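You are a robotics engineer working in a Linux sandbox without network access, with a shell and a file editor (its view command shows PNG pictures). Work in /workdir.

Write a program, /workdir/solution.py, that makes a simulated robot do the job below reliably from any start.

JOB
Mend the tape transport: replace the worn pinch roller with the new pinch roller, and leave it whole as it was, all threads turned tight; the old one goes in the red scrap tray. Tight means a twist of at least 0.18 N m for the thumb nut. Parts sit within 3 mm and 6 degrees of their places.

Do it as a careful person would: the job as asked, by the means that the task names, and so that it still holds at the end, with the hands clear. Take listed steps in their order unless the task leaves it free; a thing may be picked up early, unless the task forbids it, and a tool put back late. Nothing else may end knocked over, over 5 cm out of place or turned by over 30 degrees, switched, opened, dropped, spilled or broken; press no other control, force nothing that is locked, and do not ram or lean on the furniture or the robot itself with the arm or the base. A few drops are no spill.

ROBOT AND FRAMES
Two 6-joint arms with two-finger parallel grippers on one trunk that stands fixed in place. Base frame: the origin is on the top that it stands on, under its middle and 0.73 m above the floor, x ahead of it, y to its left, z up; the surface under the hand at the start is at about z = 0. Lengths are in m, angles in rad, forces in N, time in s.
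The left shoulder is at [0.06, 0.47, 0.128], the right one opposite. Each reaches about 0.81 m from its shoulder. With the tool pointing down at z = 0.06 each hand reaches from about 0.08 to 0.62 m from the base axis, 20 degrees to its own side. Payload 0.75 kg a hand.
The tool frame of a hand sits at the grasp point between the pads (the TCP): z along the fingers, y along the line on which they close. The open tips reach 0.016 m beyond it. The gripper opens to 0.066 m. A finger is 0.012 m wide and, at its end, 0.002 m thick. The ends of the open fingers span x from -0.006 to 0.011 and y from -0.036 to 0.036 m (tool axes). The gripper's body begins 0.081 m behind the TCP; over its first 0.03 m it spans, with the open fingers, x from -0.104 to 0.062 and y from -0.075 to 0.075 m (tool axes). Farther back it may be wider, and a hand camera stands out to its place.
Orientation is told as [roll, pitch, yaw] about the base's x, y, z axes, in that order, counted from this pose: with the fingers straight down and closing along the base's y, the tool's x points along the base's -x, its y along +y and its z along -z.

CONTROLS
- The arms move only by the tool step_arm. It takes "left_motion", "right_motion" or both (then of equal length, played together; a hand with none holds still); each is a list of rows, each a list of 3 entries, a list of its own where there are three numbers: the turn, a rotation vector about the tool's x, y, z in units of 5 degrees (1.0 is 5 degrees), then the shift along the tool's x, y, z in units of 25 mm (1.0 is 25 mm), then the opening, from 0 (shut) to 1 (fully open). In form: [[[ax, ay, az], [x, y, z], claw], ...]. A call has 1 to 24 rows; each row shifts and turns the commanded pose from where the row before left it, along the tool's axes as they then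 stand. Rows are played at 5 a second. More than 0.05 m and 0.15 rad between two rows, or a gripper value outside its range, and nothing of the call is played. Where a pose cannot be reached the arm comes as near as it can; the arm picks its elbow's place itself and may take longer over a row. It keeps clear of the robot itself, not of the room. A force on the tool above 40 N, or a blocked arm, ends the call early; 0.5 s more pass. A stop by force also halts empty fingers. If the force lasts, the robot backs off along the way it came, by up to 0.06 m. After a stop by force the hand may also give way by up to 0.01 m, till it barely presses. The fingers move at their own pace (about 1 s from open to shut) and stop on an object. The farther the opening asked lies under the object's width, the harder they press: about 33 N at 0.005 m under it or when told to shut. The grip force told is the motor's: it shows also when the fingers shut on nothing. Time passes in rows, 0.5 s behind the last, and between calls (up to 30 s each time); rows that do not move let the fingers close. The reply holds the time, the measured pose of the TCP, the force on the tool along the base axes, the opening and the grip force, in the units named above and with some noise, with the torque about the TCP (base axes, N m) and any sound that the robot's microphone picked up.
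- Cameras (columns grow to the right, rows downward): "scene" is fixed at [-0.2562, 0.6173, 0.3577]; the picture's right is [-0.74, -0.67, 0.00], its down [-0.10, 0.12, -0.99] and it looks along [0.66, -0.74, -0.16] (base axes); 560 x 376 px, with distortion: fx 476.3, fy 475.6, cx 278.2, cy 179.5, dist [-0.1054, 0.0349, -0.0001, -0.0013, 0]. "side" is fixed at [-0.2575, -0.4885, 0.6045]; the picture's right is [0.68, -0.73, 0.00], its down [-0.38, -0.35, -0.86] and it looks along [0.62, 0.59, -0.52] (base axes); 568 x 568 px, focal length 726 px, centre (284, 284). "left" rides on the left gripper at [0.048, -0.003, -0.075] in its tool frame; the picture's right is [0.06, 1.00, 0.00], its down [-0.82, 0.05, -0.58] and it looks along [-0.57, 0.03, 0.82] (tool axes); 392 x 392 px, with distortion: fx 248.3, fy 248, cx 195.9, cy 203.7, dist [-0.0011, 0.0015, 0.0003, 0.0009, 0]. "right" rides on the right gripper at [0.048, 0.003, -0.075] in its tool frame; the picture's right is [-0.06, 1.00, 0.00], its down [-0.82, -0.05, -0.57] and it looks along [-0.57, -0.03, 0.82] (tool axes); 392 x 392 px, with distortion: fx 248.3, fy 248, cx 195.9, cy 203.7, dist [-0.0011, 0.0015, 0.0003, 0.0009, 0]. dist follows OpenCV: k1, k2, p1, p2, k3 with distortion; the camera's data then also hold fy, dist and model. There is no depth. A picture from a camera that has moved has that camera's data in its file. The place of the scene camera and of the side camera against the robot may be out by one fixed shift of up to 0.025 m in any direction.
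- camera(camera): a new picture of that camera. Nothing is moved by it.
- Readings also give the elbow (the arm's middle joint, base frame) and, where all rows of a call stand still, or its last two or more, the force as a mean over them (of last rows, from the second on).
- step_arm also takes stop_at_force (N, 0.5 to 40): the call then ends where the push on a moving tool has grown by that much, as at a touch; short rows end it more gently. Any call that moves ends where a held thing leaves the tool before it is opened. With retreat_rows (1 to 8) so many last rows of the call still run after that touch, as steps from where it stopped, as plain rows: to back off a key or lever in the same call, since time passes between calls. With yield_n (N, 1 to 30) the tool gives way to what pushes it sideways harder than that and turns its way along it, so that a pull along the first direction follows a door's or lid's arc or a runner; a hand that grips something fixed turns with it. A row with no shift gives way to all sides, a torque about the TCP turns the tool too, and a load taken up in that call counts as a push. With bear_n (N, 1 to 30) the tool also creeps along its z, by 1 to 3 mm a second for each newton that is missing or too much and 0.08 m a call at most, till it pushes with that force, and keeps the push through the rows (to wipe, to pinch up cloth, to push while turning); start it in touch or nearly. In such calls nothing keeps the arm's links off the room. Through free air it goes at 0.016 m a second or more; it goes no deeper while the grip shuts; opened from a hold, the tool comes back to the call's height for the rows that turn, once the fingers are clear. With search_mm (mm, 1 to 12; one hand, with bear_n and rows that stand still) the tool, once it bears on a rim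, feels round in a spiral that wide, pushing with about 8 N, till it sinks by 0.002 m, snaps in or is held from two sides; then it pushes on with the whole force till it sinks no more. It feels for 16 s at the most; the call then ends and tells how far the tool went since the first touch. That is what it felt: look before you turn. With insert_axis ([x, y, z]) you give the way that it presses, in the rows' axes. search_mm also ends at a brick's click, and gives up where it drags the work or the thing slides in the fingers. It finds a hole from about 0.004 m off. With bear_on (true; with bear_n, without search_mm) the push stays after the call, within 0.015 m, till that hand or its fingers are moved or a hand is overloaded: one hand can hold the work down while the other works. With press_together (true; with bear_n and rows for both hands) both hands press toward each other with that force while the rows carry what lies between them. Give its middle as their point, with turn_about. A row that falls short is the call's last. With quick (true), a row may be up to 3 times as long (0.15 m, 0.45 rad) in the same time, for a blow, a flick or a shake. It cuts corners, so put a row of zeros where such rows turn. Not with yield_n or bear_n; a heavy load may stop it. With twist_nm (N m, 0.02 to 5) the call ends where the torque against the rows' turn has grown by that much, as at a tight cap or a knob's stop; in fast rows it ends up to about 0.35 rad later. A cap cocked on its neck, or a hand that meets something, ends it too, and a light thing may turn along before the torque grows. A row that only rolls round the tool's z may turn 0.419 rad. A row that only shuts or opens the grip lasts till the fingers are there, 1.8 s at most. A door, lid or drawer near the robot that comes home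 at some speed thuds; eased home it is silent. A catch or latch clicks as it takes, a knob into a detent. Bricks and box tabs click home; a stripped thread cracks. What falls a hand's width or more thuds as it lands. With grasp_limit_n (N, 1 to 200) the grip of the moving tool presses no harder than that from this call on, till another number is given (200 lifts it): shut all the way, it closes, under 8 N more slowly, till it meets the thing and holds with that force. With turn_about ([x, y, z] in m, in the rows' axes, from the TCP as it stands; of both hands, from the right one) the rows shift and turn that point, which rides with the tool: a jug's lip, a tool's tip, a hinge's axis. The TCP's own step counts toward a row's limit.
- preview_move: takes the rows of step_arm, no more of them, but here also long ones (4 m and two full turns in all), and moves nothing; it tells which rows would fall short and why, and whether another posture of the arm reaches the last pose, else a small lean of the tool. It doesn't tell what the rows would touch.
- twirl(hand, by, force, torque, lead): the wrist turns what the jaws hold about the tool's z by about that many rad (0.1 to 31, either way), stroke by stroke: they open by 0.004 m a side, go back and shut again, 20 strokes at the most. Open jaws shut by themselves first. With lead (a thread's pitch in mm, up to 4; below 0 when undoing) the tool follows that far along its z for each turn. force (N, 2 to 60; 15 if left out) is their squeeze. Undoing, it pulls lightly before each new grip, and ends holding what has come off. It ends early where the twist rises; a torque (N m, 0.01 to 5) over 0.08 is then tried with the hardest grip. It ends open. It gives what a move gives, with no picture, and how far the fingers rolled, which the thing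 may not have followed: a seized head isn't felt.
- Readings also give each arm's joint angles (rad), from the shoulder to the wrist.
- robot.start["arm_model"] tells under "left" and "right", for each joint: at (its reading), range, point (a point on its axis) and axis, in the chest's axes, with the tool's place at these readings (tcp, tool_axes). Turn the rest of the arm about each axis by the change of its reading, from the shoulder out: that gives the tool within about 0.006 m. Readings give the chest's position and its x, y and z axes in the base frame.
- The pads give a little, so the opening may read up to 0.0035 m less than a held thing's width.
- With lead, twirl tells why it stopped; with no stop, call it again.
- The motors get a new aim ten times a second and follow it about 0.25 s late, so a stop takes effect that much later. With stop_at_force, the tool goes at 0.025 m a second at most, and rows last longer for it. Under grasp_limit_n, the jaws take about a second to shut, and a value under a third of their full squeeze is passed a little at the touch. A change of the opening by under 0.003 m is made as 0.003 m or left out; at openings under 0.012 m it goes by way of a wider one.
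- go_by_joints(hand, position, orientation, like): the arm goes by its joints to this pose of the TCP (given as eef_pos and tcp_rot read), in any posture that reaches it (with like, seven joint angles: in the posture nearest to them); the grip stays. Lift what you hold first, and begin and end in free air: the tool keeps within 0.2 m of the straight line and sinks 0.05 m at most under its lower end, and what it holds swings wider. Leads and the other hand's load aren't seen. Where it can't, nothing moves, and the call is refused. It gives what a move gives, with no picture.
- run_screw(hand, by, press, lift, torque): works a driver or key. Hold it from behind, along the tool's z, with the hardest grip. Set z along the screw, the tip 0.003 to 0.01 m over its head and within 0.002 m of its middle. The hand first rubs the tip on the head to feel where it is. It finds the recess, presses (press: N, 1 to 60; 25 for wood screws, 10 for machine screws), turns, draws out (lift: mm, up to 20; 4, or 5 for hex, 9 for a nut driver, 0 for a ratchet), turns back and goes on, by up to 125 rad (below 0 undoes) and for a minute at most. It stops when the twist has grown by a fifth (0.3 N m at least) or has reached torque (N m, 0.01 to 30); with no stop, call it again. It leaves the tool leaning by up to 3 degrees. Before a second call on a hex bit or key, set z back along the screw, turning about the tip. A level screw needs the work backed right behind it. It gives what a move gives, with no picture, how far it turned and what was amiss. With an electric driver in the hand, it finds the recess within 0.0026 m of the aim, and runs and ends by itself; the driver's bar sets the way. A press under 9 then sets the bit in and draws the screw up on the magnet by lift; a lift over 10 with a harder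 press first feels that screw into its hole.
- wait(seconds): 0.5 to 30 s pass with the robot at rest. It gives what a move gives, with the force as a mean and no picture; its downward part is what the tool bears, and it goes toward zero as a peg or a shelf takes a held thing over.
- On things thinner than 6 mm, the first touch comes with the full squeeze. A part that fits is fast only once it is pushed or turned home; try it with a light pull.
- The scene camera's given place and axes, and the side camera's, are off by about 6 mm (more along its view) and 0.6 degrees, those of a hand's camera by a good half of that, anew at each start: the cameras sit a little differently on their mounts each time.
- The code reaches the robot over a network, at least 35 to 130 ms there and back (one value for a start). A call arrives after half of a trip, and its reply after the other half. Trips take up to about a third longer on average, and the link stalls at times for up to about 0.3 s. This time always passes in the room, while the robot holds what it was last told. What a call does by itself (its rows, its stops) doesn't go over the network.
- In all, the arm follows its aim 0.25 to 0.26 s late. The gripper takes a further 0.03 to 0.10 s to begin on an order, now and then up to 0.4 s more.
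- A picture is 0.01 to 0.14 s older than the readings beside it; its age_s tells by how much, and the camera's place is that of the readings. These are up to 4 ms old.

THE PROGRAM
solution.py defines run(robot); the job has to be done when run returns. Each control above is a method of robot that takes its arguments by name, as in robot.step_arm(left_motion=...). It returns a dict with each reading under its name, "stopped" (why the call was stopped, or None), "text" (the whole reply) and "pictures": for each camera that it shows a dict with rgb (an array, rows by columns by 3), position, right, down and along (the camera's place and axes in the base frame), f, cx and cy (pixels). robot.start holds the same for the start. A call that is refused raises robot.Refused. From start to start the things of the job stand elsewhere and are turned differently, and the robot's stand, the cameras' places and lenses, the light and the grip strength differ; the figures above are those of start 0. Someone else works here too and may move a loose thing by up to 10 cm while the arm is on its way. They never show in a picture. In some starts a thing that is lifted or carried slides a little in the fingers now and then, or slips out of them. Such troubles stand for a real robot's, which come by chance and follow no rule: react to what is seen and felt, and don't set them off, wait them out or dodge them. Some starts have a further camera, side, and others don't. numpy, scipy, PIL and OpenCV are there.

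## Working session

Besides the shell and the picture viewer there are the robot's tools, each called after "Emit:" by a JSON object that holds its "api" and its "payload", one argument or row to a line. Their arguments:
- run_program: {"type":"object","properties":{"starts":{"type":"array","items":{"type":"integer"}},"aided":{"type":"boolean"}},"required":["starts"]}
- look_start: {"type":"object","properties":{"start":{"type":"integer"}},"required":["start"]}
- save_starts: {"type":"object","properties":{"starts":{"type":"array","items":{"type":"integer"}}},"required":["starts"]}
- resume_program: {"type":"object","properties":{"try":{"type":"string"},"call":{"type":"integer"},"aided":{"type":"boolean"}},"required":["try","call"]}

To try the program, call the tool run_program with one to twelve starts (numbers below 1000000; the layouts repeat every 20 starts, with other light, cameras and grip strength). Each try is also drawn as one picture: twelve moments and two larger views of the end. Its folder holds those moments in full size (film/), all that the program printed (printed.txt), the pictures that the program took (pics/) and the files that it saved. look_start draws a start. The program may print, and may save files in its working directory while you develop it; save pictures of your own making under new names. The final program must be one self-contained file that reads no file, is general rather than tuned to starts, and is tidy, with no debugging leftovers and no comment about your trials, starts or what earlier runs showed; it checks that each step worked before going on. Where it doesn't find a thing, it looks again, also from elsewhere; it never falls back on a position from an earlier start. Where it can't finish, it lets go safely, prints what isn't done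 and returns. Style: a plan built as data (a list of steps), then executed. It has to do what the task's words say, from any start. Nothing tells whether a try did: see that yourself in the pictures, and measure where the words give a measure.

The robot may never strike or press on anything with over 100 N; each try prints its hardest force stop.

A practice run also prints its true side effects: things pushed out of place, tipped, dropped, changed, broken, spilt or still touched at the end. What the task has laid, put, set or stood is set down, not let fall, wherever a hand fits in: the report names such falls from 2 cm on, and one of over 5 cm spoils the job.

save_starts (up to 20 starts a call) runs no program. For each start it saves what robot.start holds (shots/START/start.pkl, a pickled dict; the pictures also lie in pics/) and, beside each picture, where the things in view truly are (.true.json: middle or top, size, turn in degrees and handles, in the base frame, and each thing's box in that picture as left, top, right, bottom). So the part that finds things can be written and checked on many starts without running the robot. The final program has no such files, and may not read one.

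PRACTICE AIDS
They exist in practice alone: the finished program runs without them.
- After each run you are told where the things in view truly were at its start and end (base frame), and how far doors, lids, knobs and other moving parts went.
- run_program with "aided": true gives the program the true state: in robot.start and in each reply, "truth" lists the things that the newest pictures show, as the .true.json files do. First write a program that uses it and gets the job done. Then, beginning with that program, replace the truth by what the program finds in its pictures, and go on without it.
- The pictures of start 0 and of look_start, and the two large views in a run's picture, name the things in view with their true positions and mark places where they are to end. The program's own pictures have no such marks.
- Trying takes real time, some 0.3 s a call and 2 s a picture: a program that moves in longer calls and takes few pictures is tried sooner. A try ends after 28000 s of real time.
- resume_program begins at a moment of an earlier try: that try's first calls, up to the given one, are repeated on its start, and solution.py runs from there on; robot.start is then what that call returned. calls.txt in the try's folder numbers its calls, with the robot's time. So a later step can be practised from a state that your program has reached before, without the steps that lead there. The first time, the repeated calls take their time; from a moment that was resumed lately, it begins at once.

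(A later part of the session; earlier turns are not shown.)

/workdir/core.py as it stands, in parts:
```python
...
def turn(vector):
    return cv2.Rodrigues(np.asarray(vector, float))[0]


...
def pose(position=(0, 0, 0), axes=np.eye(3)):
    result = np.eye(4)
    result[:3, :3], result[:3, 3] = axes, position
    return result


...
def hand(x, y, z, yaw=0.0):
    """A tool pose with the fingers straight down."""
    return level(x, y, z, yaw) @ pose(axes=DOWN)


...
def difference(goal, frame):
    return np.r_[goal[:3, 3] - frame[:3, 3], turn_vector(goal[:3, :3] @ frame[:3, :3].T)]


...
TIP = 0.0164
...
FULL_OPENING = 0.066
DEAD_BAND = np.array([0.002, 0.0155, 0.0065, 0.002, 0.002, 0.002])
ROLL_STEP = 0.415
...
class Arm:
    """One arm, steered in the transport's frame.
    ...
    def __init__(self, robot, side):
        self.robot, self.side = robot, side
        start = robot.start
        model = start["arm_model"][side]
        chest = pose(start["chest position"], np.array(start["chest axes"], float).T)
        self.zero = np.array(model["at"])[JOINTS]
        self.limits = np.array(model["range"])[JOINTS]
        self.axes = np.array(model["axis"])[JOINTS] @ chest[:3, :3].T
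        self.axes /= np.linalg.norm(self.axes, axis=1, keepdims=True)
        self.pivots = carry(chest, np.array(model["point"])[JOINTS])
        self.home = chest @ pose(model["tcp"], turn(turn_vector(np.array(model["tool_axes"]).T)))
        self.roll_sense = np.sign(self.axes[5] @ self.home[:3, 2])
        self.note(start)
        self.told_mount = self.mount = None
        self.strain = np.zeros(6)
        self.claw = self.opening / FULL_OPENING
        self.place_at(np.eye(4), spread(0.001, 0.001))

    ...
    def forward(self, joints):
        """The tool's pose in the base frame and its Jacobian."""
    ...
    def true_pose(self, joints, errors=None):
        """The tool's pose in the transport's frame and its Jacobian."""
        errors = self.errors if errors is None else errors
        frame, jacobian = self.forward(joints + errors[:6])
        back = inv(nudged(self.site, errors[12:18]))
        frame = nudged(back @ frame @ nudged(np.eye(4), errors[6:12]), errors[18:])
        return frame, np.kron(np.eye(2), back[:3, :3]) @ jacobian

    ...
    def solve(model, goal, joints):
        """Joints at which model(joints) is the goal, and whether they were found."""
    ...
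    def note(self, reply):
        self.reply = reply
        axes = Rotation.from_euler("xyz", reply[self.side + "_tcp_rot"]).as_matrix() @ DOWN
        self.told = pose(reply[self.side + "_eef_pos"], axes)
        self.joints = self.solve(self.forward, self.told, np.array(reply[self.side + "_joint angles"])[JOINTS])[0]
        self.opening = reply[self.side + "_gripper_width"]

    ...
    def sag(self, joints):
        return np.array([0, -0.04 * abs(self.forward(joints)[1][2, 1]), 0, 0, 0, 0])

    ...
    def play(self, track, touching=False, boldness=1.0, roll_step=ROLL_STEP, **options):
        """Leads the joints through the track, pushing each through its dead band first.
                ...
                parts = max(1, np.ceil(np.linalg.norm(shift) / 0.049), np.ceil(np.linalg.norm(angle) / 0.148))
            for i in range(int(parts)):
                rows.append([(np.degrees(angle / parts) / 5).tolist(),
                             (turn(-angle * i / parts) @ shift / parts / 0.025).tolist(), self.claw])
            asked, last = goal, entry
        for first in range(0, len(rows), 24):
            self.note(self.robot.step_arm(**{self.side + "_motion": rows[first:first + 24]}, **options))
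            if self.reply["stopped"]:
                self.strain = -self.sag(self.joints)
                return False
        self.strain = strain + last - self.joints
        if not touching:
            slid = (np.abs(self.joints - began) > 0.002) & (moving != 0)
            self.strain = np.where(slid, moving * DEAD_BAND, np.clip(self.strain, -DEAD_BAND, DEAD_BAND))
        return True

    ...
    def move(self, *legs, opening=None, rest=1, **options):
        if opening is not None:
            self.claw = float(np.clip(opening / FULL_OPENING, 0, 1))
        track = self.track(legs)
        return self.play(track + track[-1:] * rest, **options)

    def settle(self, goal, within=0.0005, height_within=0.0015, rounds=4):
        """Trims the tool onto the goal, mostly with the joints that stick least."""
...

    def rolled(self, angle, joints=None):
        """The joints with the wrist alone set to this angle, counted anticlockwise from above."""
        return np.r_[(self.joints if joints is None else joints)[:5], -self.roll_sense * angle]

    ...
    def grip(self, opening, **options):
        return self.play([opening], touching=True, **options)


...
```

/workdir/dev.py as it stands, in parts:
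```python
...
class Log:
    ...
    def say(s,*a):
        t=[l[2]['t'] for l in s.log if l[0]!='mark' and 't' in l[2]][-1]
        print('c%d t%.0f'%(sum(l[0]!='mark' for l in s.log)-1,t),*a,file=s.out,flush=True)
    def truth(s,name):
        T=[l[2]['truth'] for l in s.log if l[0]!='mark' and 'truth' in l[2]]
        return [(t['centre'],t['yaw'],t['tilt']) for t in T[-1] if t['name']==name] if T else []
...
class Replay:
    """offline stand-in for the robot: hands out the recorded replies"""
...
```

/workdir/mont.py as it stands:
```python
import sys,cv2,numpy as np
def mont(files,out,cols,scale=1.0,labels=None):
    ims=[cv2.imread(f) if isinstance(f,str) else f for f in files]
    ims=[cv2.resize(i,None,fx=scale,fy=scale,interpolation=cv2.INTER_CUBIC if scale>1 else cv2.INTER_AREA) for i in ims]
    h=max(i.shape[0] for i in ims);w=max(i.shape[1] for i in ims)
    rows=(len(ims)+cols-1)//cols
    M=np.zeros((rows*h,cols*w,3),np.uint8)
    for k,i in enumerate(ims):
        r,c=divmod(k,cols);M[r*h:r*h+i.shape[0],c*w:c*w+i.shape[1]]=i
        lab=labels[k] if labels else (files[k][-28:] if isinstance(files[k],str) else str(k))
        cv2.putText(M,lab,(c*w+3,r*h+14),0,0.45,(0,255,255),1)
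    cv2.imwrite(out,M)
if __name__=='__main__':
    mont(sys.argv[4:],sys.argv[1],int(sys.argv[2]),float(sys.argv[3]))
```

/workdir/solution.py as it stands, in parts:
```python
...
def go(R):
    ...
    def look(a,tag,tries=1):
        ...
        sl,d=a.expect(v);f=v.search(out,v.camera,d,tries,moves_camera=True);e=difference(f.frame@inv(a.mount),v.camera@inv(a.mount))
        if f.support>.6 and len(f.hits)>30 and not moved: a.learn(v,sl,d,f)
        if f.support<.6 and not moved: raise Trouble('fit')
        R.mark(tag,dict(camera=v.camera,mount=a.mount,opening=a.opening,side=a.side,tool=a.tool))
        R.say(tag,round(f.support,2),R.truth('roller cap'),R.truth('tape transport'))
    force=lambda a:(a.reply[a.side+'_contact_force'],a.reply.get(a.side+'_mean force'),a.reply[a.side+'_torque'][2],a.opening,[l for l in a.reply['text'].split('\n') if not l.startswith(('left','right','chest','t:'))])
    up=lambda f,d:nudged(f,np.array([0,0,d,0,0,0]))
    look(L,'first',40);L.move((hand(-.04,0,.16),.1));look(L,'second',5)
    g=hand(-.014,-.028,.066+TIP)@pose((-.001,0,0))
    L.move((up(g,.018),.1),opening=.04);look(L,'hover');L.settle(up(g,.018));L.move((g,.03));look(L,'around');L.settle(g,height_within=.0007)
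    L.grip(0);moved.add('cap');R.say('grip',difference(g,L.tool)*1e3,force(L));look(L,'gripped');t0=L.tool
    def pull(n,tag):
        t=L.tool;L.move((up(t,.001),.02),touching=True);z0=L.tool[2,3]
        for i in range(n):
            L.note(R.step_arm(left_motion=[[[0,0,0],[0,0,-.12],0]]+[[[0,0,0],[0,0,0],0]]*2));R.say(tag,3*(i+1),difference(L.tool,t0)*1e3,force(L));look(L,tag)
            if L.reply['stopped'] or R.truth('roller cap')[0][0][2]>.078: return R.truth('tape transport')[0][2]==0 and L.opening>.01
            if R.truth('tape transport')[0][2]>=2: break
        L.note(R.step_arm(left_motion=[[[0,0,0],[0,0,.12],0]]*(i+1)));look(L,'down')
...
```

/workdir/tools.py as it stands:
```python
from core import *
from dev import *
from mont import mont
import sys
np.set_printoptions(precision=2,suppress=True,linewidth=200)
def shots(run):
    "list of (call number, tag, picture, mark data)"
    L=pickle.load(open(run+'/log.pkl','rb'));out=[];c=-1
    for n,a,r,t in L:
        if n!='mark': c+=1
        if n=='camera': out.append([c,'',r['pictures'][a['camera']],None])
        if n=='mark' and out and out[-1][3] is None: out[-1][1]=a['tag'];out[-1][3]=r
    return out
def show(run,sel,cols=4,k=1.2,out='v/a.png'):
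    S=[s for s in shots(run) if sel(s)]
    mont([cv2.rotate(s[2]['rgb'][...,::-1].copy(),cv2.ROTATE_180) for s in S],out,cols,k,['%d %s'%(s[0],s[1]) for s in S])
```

```bash
cd /workdir && python3 - <<'E'
from tools import *
np.set_printoptions(precision=1,suppress=True,linewidth=200)
R=Replay('runs/006_start5');h='left';a=Arm(R,h);C=a.told.copy();c=0
for n,k,r,t in R.log[1:]:
    if n=='mark':continue
    c+=1
    if n=='camera' or h+'_motion' not in k:continue
    q0=a.joints;z0=a.told[2,3];a.note(r)
    for tr,sh,cl in k[h+'_motion']: C=C@pose(np.array(sh)*.025,turn(np.radians(np.array(tr)*5)))
    if r['stopped']: C=a.told.copy()
    e=a.solve(a.forward,C,a.joints)[0]-a.joints
    if 61<c<80 or 103<c<150:print(c,len(k[h+'_motion']),(e*1e3).round(0),'dq',((a.joints-q0)*1e3).round(0)[:5],'z',round(a.told[2,3]*1e3,1),r['left_contact_force'],(r['stopped']or'')[30:50])
E
```

```text
62 18 [-1.  5. -6. -0.  0.  9.] dq [  3.  11. -18. -10.   9.] z 140.6 [-5.6, 3.9, -2.1] 
64 1 [-3.  2. -3.  0. -6. -3.] dq [-4.  3. -2. -0. -0.] z 140.4 [-8.3, 5.8, -3.8] 
65 1 [ 1.  2. -3. -0. -1. -6.] dq [-0.  0. -0.  0.  0.] z 140.5 [-2.9, 2.9, -0.5] 
66 1 [ 3.  1. -2. -2.  0. -1.] dq [-1.  0. -0.  2.  1.] z 140.5 [0.3, 0.6, 0.9] 
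67 15 [0. 0. 0. 0. 0. 0.] dq [21. -3.  2. 25. 30.] z 140.9 [-0.3, 1.1, 1.2] the torque grew by t
69 8 [-2.  8. -7. -0.  2.  1.] dq [-31.   2.  -1. -15. -27.] z 140.5 [-6.8, 3.6, -0.8] 
71 1 [ 2.  8. -6. -1. 11. -9.] dq [ 2.  0. -1.  1.  1.] z 140.6 [-6.9, 6.3, -2.7] 
72 1 [  1.   7.  -5.   0.   7. -13.] dq [ 2.  1. -2. -1. 10.] z 140.7 [-7.4, 5.3, -3.2] 
73 15 [  3.   2.  -2.   4.   3. -23.] dq [-2.  5. -3. -4.  4.] z 140.1 [-2.3, 3.5, 0.2] 
75 18 [ -2. -15.   0.  -1.   4.   6.] dq [ 12.  -9.  12.  -6. -10.] z 139.9 [6.5, -4.8, -1.3] 
77 1 [ -5.  11.   1.  -2.  -0. -11.] dq [-5. 11. -0.  1. -2.] z 136.5 [-2.5, 0.8, 2.9] 
78 1 [-1.  8.  2. -2. -3. -9.] dq [-5.  3. -1. -0. -1.] z 135.7 [-3.5, 2.1, 1.1] 
79 1 [  0. -17.   1.  -1.   2. -11.] dq [ 2. -3.  0. -1. -7.] z 136.6 [9.7, -6.1, 1.9] 
105 1 [ -4.   9.   3.  -1.  -1. -14.] dq [-1. 11.  2. -0. -4.] z 132.3 [-1.8, 0.2, 3.2] 
106 1 [ -4.   6.   4.  -2.  -0. -12.] dq [-0.  3. -1.  1. -6.] z 131.6 [-0.5, -0.4, 2.2] 
107 1 [ -4. -20.   3.  -0.   7. -13.] dq [-0. -3.  2. -2. -3.] z 132.2 [5.6, -4.0, -2.7] 
108 1 [ -1. -16.   1.  -1.   9.  -8.] dq [-1. -4.  1.  1.  0.] z 133.3 [9.7, -6.4, 0.9] 
109 15 [0. 0. 0. 0. 0. 0.] dq [-1. -2.  2.  1. 16.] z 133.3 [-2.2, 1.6, 0.5]  the torque grew by 
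111 10 [ 1.  5. -2. -2. -3. -7.] dq [ -3.   4. -11.   7. -10.] z 135.2 [-5.6, 3.4, -0.1] 
113 1 [  1.   5.  -2.  -2.   8. -23.] dq [-0.  0. -1. -0.  0.] z 135.3 [-1.0, 0.9, -0.7] 
114 1 [  3.   6.  -3.  -3.   6. -24.] dq [-1. -1.  1.  1. 10.] z 135.2 [-3.6, 4.1, -2.5] 
115 1 [  4.   6.  -3.  -3.  -0. -25.] dq [ 0. -0.  0.  0. -0.] z 135.2 [-7.8, 6.7, -3.6] 
116 1 [  4.   6.  -2.  -3.  -3. -22.] dq [ 0.  1. -1.  0.  0.] z 135.2 [-2.1, 0.6, 2.2] 
117 15 [0. 0. 0. 0. 0. 0.] dq [-1. -0.  0.  2. 14.] z 135.3 [-2.3, 1.9, 3.1] the torque grew by t
119 10 [ 0.  4.  4.  4.  7. -5.] dq [  3.   2.   6. -12. -34.] z 133.0 [3.0, -1.5, 5.6] 
121 1 [ -0.   6.   2.   4.  14. -14.] dq [ 4. -1.  2.  1.  5.] z 132.8 [0.3, -0.2, 1.0] 
122 1 [ -2.   3.   5.   5.   5. -26.] dq [ 0.  2. -3. -1. 10.] z 132.9 [-2.4, 1.3, 1.0] 
123 1 [ -1.   3.   5.   4.   1. -24.] dq [-1.  0. -0.  1.  0.] z 132.9 [-3.5, 3.3, 0.0] 
124 1 [ -0.   4.   5.   3.   1. -14.] dq [-1. -1.  1.  1. -4.] z 132.9 [-1.8, -1.1, 2.0] 
125 15 [0. 0. 0. 0. 0. 0.] dq [13. -1.  5. 15. 12.] z 131.6 [0.9, -0.4, 0.7] the torque grew by t
127 8 [-13.   6.   7. -26.  17.  28.] dq [ -9.   3. -28.  15. -28.] z 138.9 [4.5, -8.6, -5.0] 
129 1 [-26.  10.  32. -39.  31.  17.] dq [ 0. -0.  2. -5. -0.] z 138.5 [21.8, -29.5, 14.1] 
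130 1 [ -3.  15.   2. -13.   7.  -6.] dq [-37.  -1.  41. -42.  34.] z 127.0 [1.1, -2.8, 6.0] 
131 1 [  3.   9.  -8.  -2. -11. -12.] dq [ 19.  11. -26.  16.  -6.] z 130.7 [-6.7, 8.4, -1.2] 
132 1 [  4.   6.  -4.  -3. -12. -13.] dq [  7.   2.  -4.   2. -19.] z 131.1 [-5.1, 6.6, -0.3] 
133 15 [0. 0. 0. 0. 0. 0.] dq [ 15.   1.  -3.  15. -14.] z 131.4 [0.3, 0.1, 0.4] the held thing left 
135 6 [ -2. -15.  -0.   2.   2.   9.] dq [-22. -18.   1.  -7.  21.] z 137.2 [4.9, -3.2, -3.0] 
137 1 [ 4. 14. -1.  7.  3. -5.] dq [ 3. 13.  1. -4. -0.] z 132.6 [-1.3, 2.8, 3.4] 
138 1 [  5.  10.  -1.  10.   1. -11.] dq [ 2.  4. -0. -4.  2.] z 131.3 [-1.3, 2.9, 1.5] 
139 1 [ 9.  9. -1.  8. -2. -2.] dq [-1.  0. -0.  2.  0.] z 131.2 [-2.0, 4.8, 0.4] 
140 1 [12.  9. -0.  8. -4.  3.] dq [ 0.  0. -0. -0.  0.] z 131.2 [-2.0, 6.8, -1.0] 
141 15 [0. 0. 0. 0. 0. 0.] dq [15.  3. -2. 14. -1.] z 130.5 [0.1, -0.7, 0.3] the held thing left 
143 6 [  0. -14.   3.  -0.  -1.   9.] dq [-22. -22.   3.  -4.  -1.] z 136.9 [8.0, -5.8, 0.9] 
145 1 [ 5. 13.  4.  5. -3. -3.] dq [ 3. 15. -1. -5.  0.] z 131.9 [-1.6, 3.0, 3.1] 
146 1 [  7.  12.   2.   6.  -2. -13.] dq [ 2.  1.  1. -1. -2.] z 131.3 [2.4, 1.1, 4.9] 
147 1 [  6.  11.   2.  11.  -1. -16.] dq [ 4.  1.  0. -4. -2.] z 131.1 [2.8, 1.2, 5.6] 
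148 1 [  7.  10.   2.  11.   3. -13.] dq [ 1.  1. -0.  0. -1.] z 130.8 [-0.6, 4.5, 2.6] 
149 15 [0. 0. 0. 0. 0. 0.] dq [13.  3. -2. 20.  7.] z 130.5 [0.3, -0.5, 1.1] the held thing left 
```

```bash
cd /workdir
python3 - <<'E'
s=open('core.py').read()
s=s.replace("DEAD_BAND = np.array([0.002, 0.0155, 0.0065, 0.002, 0.002, 0.002])","DEAD_BAND = np.array([0.003, 0.0145, 0.007, 0.003, 0.005, 0.003])\nSTIFFNESS = np.array([43, 265, 227, 10.4, 37, 10.4])")
s=s.replace("self.strain = -self.sag(self.joints)","self.strain = np.zeros(6)")
s=s.replace("    def rolled(",'''    def loaded(self, force, rows=3):
        """A track that makes the hand bear straight up (or down, below zero) with this force."""
        bend = self.true_pose(self.joints)[1][2] * force / STIFFNESS * (0, 1, 1, 0, 0, 0)
        return [self.joints + bend * (i + 1) / rows for i in range(rows)]

    def rolled(''')
open('core.py','w').write(s)
s=open('solution.py').read()
a=s.index("    def pull(")
s=s[:a]+'''    def pull(tag,forces):
        for F_ in forces:
            tr=L.loaded(F_);L.play(tr+tr[-1:],touching=True);R.say(tag,F_,difference(L.tool,t0)*1e3,force(L));look(L,tag)
            if L.reply['stopped']: return False
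            if R.truth('roller cap')[0][0][2]>.073: return R.truth('tape transport')[0][2]==0
    for d in(-.2,-.3):
        w=L.wrist;L.play([L.rolled(w+d)],touching=True,roll_step=.06,twist_nm=.2);R.say('twist',d,round(L.wrist-w,2),difference(L.tool,t0)[:3]*1e3,force(L));look(L,'twist')
        if L.reply['stopped']: break
    t0=L.tool
    if pull('pull',(5,8,11,14,17,20,23,26,30)):
        L.move((up(L.tool,.02),.03));look(L,'off');return
    moved.clear();L.move((up(g,.03),.05),opening=.046);look(L,'again',5)
    g=hand(-.014,-.028,.05+TIP)@pose((-.004,0,0));L.settle(up(g,.046));L.move((g,.03));look(L,'around');L.settle(g,height_within=.001)
    L.grip(0);moved.add('cap');R.say('grip',difference(g,L.tool)*1e3,force(L));t0=L.tool
    pull('pull roller',(8,12,15,18,21,24,28))
'''
s=s.replace("pose((-.001,0,0))","pose((-.003,0,0))")
open('solution.py','w').write(s)
E
```

```text
(no output)
```

Emit:
{"api": "resume_program", "payload": {
  "try": "006_start0",
  "call": 199,
  "aided": true
}}

```text
start 0: the program ran to its end; ended at 365 s after 55 calls; force stops 0; side effects: dk old is still touched; picture: runs/010_start0/film.png
truly, at the start (base frame, m): tape guide middle [0.335, 0.172, 0.063], turned -90.0 degrees; tape guide middle [0.335, 0.008, 0.063], turned -90.0 degrees; new pinch roller middle [0.246, -0.205, 0.017], turned -21.0 degrees; roller cap middle [0.321, 0.062, 0.07], turned -90.0 degrees; head shield middle [0.335, 0.09, 0.088], turned -90.0 degrees; cover spacer middle [0.335, 0.172, 0.092], turned -90.0 degrees; head cover middle [0.335, 0.09, 0.105], turned -90.0 degrees; thumb nut middle [0.335, 0.172, 0.118], turned -90.0 degrees; thumb nut middle [0.335, 0.008, 0.118], turned -90.0 degrees; worn pinch roller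 middle [0.321, 0.062, 0.056], turned -90.0 degrees; scrap top [0.43, -0.175, 0.013], turned -90.0 degrees; tape transport middle [0.335, 0.09, 0.066], turned -90.0 degrees; tape transport work board middle [0.335, 0.09, 0.005], turned -90.0 degrees; red scrap tray middle [0.43, -0.175, 0.02], turned -90.0 degrees; tape transport leaflet middle [0.605, 0.09, 0.133], turned -90.0 degrees
truly, at the end (base frame, m): tape guide middle [0.329, 0.173, 0.063], turned -88.0 degrees; tape guide middle [0.336, 0.01, 0.063], turned -88.0 degrees; new pinch roller middle [0.246, -0.205, 0.017], turned -21.0 degrees; roller cap middle [0.32, 0.063, 0.074], turned -110.0 degrees; head shield middle [0.343, 0.285, 0.017], turned 1.0 degrees; cover spacer middle [0.202, 0.269, 0.016], turned -88.0 degrees; cover spacer middle [0.205, 0.215, 0.016], turned -89.0 degrees; head cover middle [0.342, 0.376, 0.015], turned 1.0 degrees; thumb nut middle [0.202, 0.38, 0.016], turned 135.0 degrees; thumb nut middle [0.204, 0.324, 0.016], turned 163.0 degrees; worn pinch roller middle [0.32, 0.063, 0.061], turned -88.0 degrees; scrap top [0.43, -0.175, 0.013], turned -90.0 degrees; tape transport middle [0.333, 0.092, 0.066], turned -88.0 degrees; tape transport work board middle [0.335, 0.09, 0.005], turned -90.0 degrees; red scrap tray middle [0.43, -0.175, 0.02], turned -90.0 degrees; tape transport leaflet middle [0.605, 0.09, 0.133], turned -90.0 degrees
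```

```bash
cd /workdir; cut -c1-260 runs/010_start0/log.txt
```

```text
c1 t312 first 0.88 [([0.319, 0.064, 0.07], -88.0, 0)] [([0.332, 0.092, 0.066], -88.0, 0)]
c3 t317 second 0.9 [([0.319, 0.064, 0.07], -88.0, 0)] [([0.332, 0.092, 0.066], -88.0, 0)]
c5 t319 hover 0.92 [([0.319, 0.064, 0.07], -88.0, 0)] [([0.332, 0.092, 0.066], -88.0, 0)]
c10 t324 around 0.93 [([0.319, 0.064, 0.07], -88.0, 0)] [([0.332, 0.092, 0.066], -88.0, 0)]
c15 t328 grip [ 0.4  0.6 -1.3  3.7  1.7  2.5] ([3.0, -6.3, -1.0], [3.64, -5.69, -2.0], 0.01, 0.023, [])
c16 t328 gripped 0.95 [([0.319, 0.064, 0.07], -88.0, 0)] [([0.332, 0.092, 0.066], -88.0, 0)]
c17 t330 twist -0.2 -0.2 [-0.  -0.3  0.1] ([5.3, -10.7, -0.7], None, 0.02, 0.023, [])
c18 t330 twist 0.95 [([0.319, 0.064, 0.07], -99.0, 0)] [([0.332, 0.092, 0.066], -88.0, 0)]
c19 t332 twist -0.3 -0.29 [-0.6 -0.6  0.5] ([5.5, -8.7, 0.9], None, 0.06, 0.023, [])
c20 t332 twist 0.75 [([0.319, 0.064, 0.07], -113.0, 0)] [([0.332, 0.092, 0.066], -88.0, 0)]
c21 t334 pull 5 [ 0.   0.  -0.1 -1.6  1.  -2. ] ([10.3, -16.2, -3.9], None, 0.0, 0.023, [])
c22 t334 pull 0.82 [([0.319, 0.064, 0.07], -113.0, 0)] [([0.332, 0.092, 0.066], -88.0, 0)]
c23 t336 pull 8 [ 0.   0.   0.  -1.6  0.9 -2. ] ([7.0, -13.1, -10.2], None, 0.02, 0.023, [])
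c24 t336 pull 0.82 [([0.319, 0.064, 0.07], -113.0, 0)] [([0.332, 0.092, 0.066], -88.0, 0)]
c25 t338 pull 11 [-0.2  0.1  0.1 -2.2  3.6 -3.9] ([2.1, -5.3, -14.1], None, 0.03, 0.023, [])
c26 t338 pull 0.78 [([0.318, 0.064, 0.07], -113.0, 0)] [([0.332, 0.092, 0.066], -88.0, 0)]
c27 t339 pull 14 [-0.2  0.1  0.3 -2.7  2.7 -4.9] ([-4.8, 3.8, -19.5], None, 0.09, 0.023, [])
c28 t339 pull 0.77 [([0.318, 0.064, 0.07], -113.0, 0)] [([0.332, 0.092, 0.066], -88.0, 0)]
c29 t341 pull 17 [ 0.2  0.   0.6 -3.2  1.8 -4.9] ([0.8, -2.5, -18.1], None, 0.01, 0.023, [])
c30 t341 pull 0.8 [([0.319, 0.064, 0.07], -112.0, 0)] [([0.332, 0.092, 0.066], -88.0, 0)]
c31 t343 pull 20 [ 0.6 -0.3  2.7 -2.5 -1.  -6.8] ([-6.4, 6.7, -25.9], None, 0.06, 0.023, [])
c32 t343 pull 0.81 [([0.319, 0.064, 0.07], -111.0, 0)] [([0.332, 0.092, 0.066], -88.0, 0)]
c33 t344 pull 23 [ 1.3 -0.6  4.6 -2.4 -1.1 -6.5] ([-3.2, 5.3, -28.0], None, 0.04, 0.0229, [])
c34 t344 pull 0.9 [([0.319, 0.063, 0.07], -109.0, 0)] [([0.332, 0.092, 0.066], -88.0, 0)]
c35 t347 pull 26 [  6.5  -5.5  42.2 -70.4 -48.3  -6.6] ([0.9, -0.5, 0.1], None, 0.01, 0.0, ['stopped in row 5 (left hand): the held thing left the tool; the commanded pose is now the measured one'])
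c36 t347 pull 0.98 [([0.319, 0.063, 0.07], -109.0, 0)] [([0.332, 0.092, 0.066], -88.0, 0)]
c38 t349 again 0.95 [([0.319, 0.063, 0.07], -109.0, 0)] [([0.332, 0.092, 0.066], -88.0, 0)]
c44 t355 around 0.84 [([0.319, 0.063, 0.07], -109.0, 0)] [([0.332, 0.092, 0.066], -88.0, 0)]
c47 t358 grip [ 0.1  1.2  0.5  8.2  4.6 -5.5] ([1.4, -1.1, 7.2], [2.21, -2.4, 7.13], 0.04, 0.0328, [])
c48 t360 pull roller 8 [ 0.4  0.1  0.4  0.9 -2.   0. ] ([0.3, 0.5, -11.7], None, 0.02, 0.0328, [])
c49 t360 pull roller 0.91 [([0.319, 0.063, 0.07], -109.0, 0)] [([0.332, 0.092, 0.066], -88.0, 0)]
c50 t361 pull roller 12 [ 0.3  0.3  1.1  2.8 -2.3  0.2] ([-10.4, 19.0, -24.2], None, -0.03, 0.0328, [])
c51 t361 pull roller 0.93 [([0.32, 0.063, 0.071], -109.0, 0)] [([0.332, 0.092, 0.066], -88.0, 0)]
c52 t363 pull roller 15 [ 0.3 -0.3  2.5  2.8 -2.5  0.4] ([-4.9, 7.9, -12.8], None, 0.03, 0.0328, ['heard: pop'])
c53 t363 pull roller 0.73 [([0.32, 0.063, 0.072], -110.0, 0)] [([0.333, 0.092, 0.066], -88.0, 0)]
c54 t365 pull roller 18 [ 0.5 -0.3  4.4  2.7 -2.7  0.6] ([-6.0, 8.2, -16.4], None, 0.03, 0.0328, [])
c55 t365 pull roller 0.81 [([0.32, 0.063, 0.074], -110.0, 0)] [([0.333, 0.092, 0.066], -88.0, 0)]
```

```bash
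cd /workdir && python3 - <<'E'
from tools import *
np.set_printoptions(precision=1,suppress=True,linewidth=200)
R=Replay('runs/010_start0');h='left';a=Arm(R,h);C=a.told.copy();c=0
for n,k,r,t in R.log[1:]:
    if n=='mark':continue
    c+=1
    if n=='camera' or h+'_motion' not in k:continue
    q0=a.joints;z0=a.told[2,3];a.note(r)
    for tr,sh,cl in k[h+'_motion']: C=C@pose(np.array(sh)*.025,turn(np.radians(np.array(tr)*5)))
    if r['stopped']: C=a.told.copy()
    e=a.solve(a.forward,C,a.joints)[0]-a.joints;J=a.forward(a.joints)[1]
    print(c,len(k[h+'_motion']),(e*1e3).round(0),'F sh,el',(e*STIFFNESS/J[2].clip(-9,-.1))[1:3],'dq',((a.joints-q0)*1e3).round(0)[:5],'z',round(a.told[2,3]*1e3,1),r['left_contact_force'],r['left_torque'])
show('runs/010_start0',lambda s:s[0] in(16,22,34,38,44,49,53,55),4,1.2)
E
```

```text
2 15 [  3.  32. -10.   3.  -2.   9.] F sh,el [-19.5   8. ] dq [139.  27. -77.  -4.  35.] z 166.4 [-6.8, 10.7, -3.1] [-0.04, 0.09, -0.05]
4 7 [ -0.  34. -15.   8.  -2.   3.] F sh,el [-18.7  11.6] dq [-26. 201. -93.   7. -98.] z 100.8 [-10.3, 13.6, -1.1] [0.26, 0.07, 0.01]
6 1 [  4.  32. -12.   6.   2.   7.] F sh,el [-17.8   9.6] dq [ 4.  2. -3.  2. 14.] z 100.8 [-9.5, 14.1, -2.8] [-0.25, -0.18, 0.0]
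7 1 [-1. 30. -8.  4. -6.  3.] F sh,el [-16.7   6.1] dq [-2.  2. -4.  2. -2.] z 101.1 [-3.4, 4.2, 0.6] [0.33, 0.09, 0.01]
8 1 [-0. 31. -9.  3.  4.  3.] F sh,el [-17.2   7.6] dq [-2. -1.  2.  2.  4.] z 101.0 [-6.1, 8.8, -1.7] [-0.3, -0.17, 0.03]
9 7 [  6.  29.   8.  -2. -11.  10.] F sh,el [-16.   -6.5] dq [  2.  15.  38.  -1. -59.] z 82.8 [2.9, -3.2, 5.6] [0.24, 0.2, -0.03]
11 1 [-1. 28. -2.  5.  6.  7.] F sh,el [-15.7   1.9] dq [ 0.  1. 11. -7. -3.] z 79.4 [3.1, -4.5, 2.7] [-0.26, -0.01, -0.01]
12 1 [ 5. -4. -3.  4. -3.  5.] F sh,el [2.2 2.5] dq [ 0.  1.  0.  1. -4.] z 78.8 [6.7, -8.8, -1.7] [0.19, 0.08, -0.02]
13 1 [ 3. -9. -4.  5. -3. -3.] F sh,el [4.8 2.9] dq [ 3. -2.  0. -1. -1.] z 79.7 [4.6, -4.9, -4.0] [0.08, -0.04, -0.01]
14 1 [ -2. -10.  -5.   3.  -2.   1.] F sh,el [5.8 3.9] dq [-0. -3.  1.  2. -1.] z 81.0 [4.6, -7.2, -4.3] [0.17, 0.07, 0.0]
15 1 [-1. -6. -3.  3. -3. -0.] F sh,el [3.3 2. ] dq [-1. -5. -2. -1.  0.] z 83.8 [3.0, -6.3, -1.0] [0.31, 0.11, 0.01]
17 5 [-1. -5. -3.  0. -1. -0.] F sh,el [3.  2.5] dq [-1. -1.  1.  3. -2.] z 83.9 [5.3, -10.7, -0.7] [0.32, 0.08, 0.02]
19 6 [-3. -3. -6.  2.  2. -7.] F sh,el [1.7 4.7] dq [ 2. -2.  3. -2. -3.] z 84.2 [5.5, -8.7, 0.9] [0.2, 0.32, 0.06]
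21 5 [ -2. -19. -14.   0.   4.   5.] F sh,el [10.6 11.3] dq [-1. -1.  1.  2. -2.] z 84.1 [10.3, -16.2, -3.9] [0.33, 0.16, 0.0]
23 5 [ -2. -25. -17.   0.   4.   5.] F sh,el [13.9 13.3] dq [ 0. -0. -0. -0.  0.] z 84.2 [7.0, -13.1, -10.2] [0.31, 0.23, 0.02]
25 5 [ -1. -31. -21.  -3.   2.   8.] F sh,el [17.  16.6] dq [-1. -0. -0.  3.  1.] z 84.3 [2.1, -5.3, -14.1] [0.06, 0.18, 0.03]
27 5 [ -1. -36. -25.  -1.   3.   8.] F sh,el [19.8 20.2] dq [ 0. -1.  1. -1. -1.] z 84.5 [-4.8, 3.8, -19.5] [-0.3, -0.03, 0.09]
29 5 [ -1. -42. -27.  -1.   3.   8.] F sh,el [23.4 21.8] dq [-0.  0. -1. -0.  0.] z 84.8 [0.8, -2.5, -18.1] [-0.14, 0.12, 0.01]
31 5 [ -2. -47. -27.   2.  -3.   8.] F sh,el [26.1 21.4] dq [ 1. -1. -6. -3.  6.] z 86.8 [-6.4, 6.7, -25.9] [-0.25, -0.02, 0.06]
33 5 [ -1. -54. -29.   2.  -9.   8.] F sh,el [30.  23.2] dq [-1.  0. -7. -0.  7.] z 88.7 [-3.2, 5.3, -28.0] [-0.28, -0.03, 0.04]
35 5 [0. 0. 0. 0. 0. 0.] F sh,el [-0. -0.] dq [ -2. -62. -25.  -4.   4.] z 125.8 [0.9, -0.5, 0.1] [0.01, 0.12, 0.01]
37 8 [-1.  9. -2. -2. -2.  4.] F sh,el [-5.   1.2] dq [ -1.  51. -34.   7.  84.] z 111.1 [-4.9, 7.0, 0.1] [0.11, 0.18, 0.01]
39 1 [ -3. -23.  -2.  -2.  -7.  -3.] F sh,el [12.6  1.2] dq [-1. -0.  0.  0. -9.] z 111.1 [2.5, -4.1, -2.9] [0.11, 0.11, 0.03]
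40 1 [ -2. -22.  -2.  -3.   6.  -2.] F sh,el [12.3  1.3] dq [-2. -3.  0.  1. -1.] z 112.7 [9.4, -13.4, 0.2] [0.2, 0.14, 0.03]
41 1 [  3. -21.  -3.  -4.   3.   2.] F sh,el [11.6  2.5] dq [-0. -1.  2.  1.  7.] z 112.9 [-1.1, 0.6, -5.2] [-0.18, -0.27, -0.04]
42 1 [  4. -21.  -3.  -3.  -6.   2.] F sh,el [11.4  2.1] dq [ 0. -0. -0. -1. -2.] z 113.2 [-0.1, 0.4, -3.9] [0.26, 0.17, -0.04]
43 11 [ 3. 12. 10. -4. -4.  5.] F sh,el [-6.9 -7.7] dq [   3.   37.   91.   -9. -134.] z 68.9 [2.9, -1.9, 5.3] [0.23, 0.26, 0.06]
45 1 [ 4. 14.  4. -4.  2.  7.] F sh,el [-7.8 -3.5] dq [ 0.  3.  5.  0. -1.] z 66.1 [3.9, -2.9, 7.3] [0.17, 0.17, -0.01]
46 1 [ 4. 14.  5. -4. -4.  9.] F sh,el [-7.6 -3.7] dq [ 0.  0. -0.  1. -4.] z 66.0 [3.9, -3.7, 10.9] [0.09, 0.32, -0.04]
47 1 [ 3. 13.  5. -6.  1.  1.] F sh,el [-7.4 -4.1] dq [ 1.  0. -1.  1. -5.] z 66.0 [1.4, -1.1, 7.2] [0.16, 0.22, 0.04]
48 5 [  3. -30. -14.  -2.   0.   2.] F sh,el [16.3 11.1] dq [ 0. -0. -1. -2.  1.] z 66.4 [0.3, 0.5, -11.7] [0.37, 0.26, 0.02]
50 5 [  2. -37. -19.  -1.  -3.   2.] F sh,el [20.2 15. ] dq [ 1. -1. -1. -1.  4.] z 67.1 [-10.4, 19.0, -24.2] [-0.37, 0.07, -0.03]
52 5 [  2. -43. -19.  -1.  -8.   2.] F sh,el [23.7 15.6] dq [ 1. -0. -5. -0.  5.] z 68.4 [-4.9, 7.9, -12.8] [-0.24, -0.01, 0.03]
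54 5 [  2. -47. -24.  -1.  -9.   3.] F sh,el [26.  19.3] dq [-0. -2. -4. -0.  5.] z 70.3 [-6.0, 8.2, -16.4] [-0.13, -0.18, 0.03]
```

View /workdir/v/a.png

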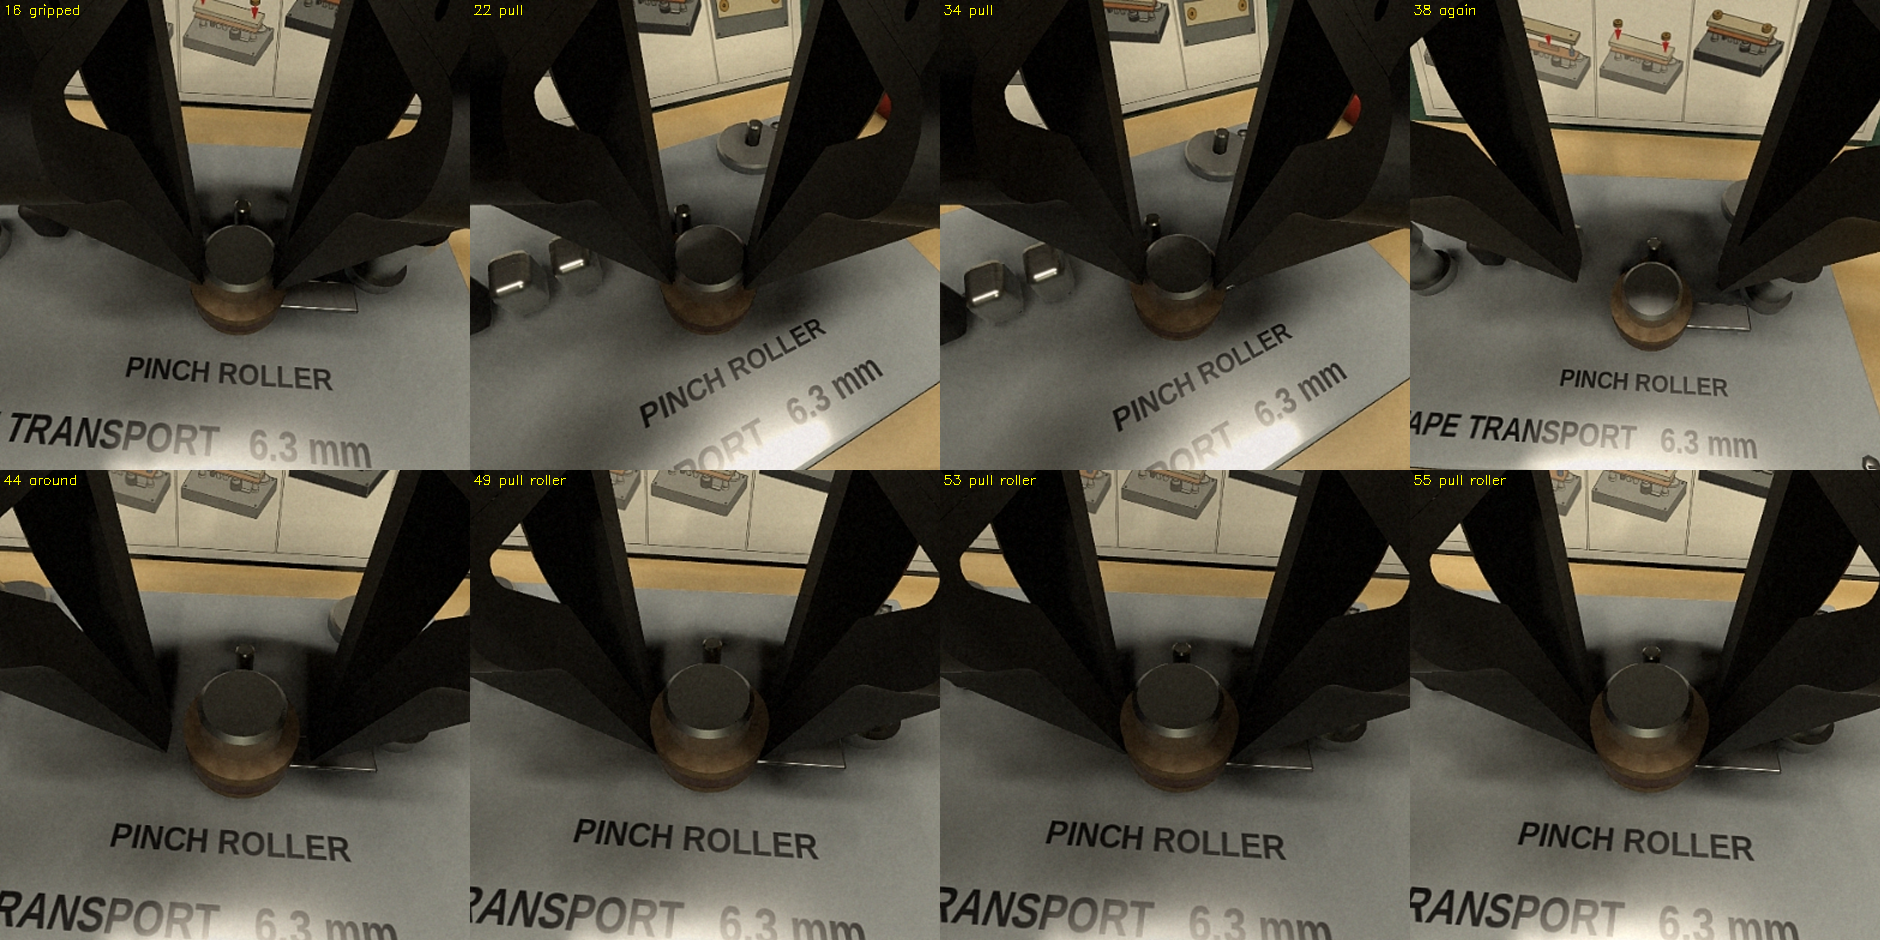

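```bash
cd /workdir; ls; wc -l *.py
```

```text
__pycache__
an1.py
an2.py
an3.py
an4.py
an5.py
an6.py
an7.py
core.py
dev.py
exp006.py
fake.py
mont.py
pics
runs
shots
solution.py
start0
tools.py
v
vis0.py
   13 an1.py
   18 an2.py
   27 an3.py
   24 an4.py
   37 an5.py
   23 an6.py
   24 an7.py
  529 core.py
   30 dev.py
  187 exp006.py
   35 fake.py
   14 mont.py
   48 solution.py
   16 tools.py
   75 vis0.py
 1100 total
```

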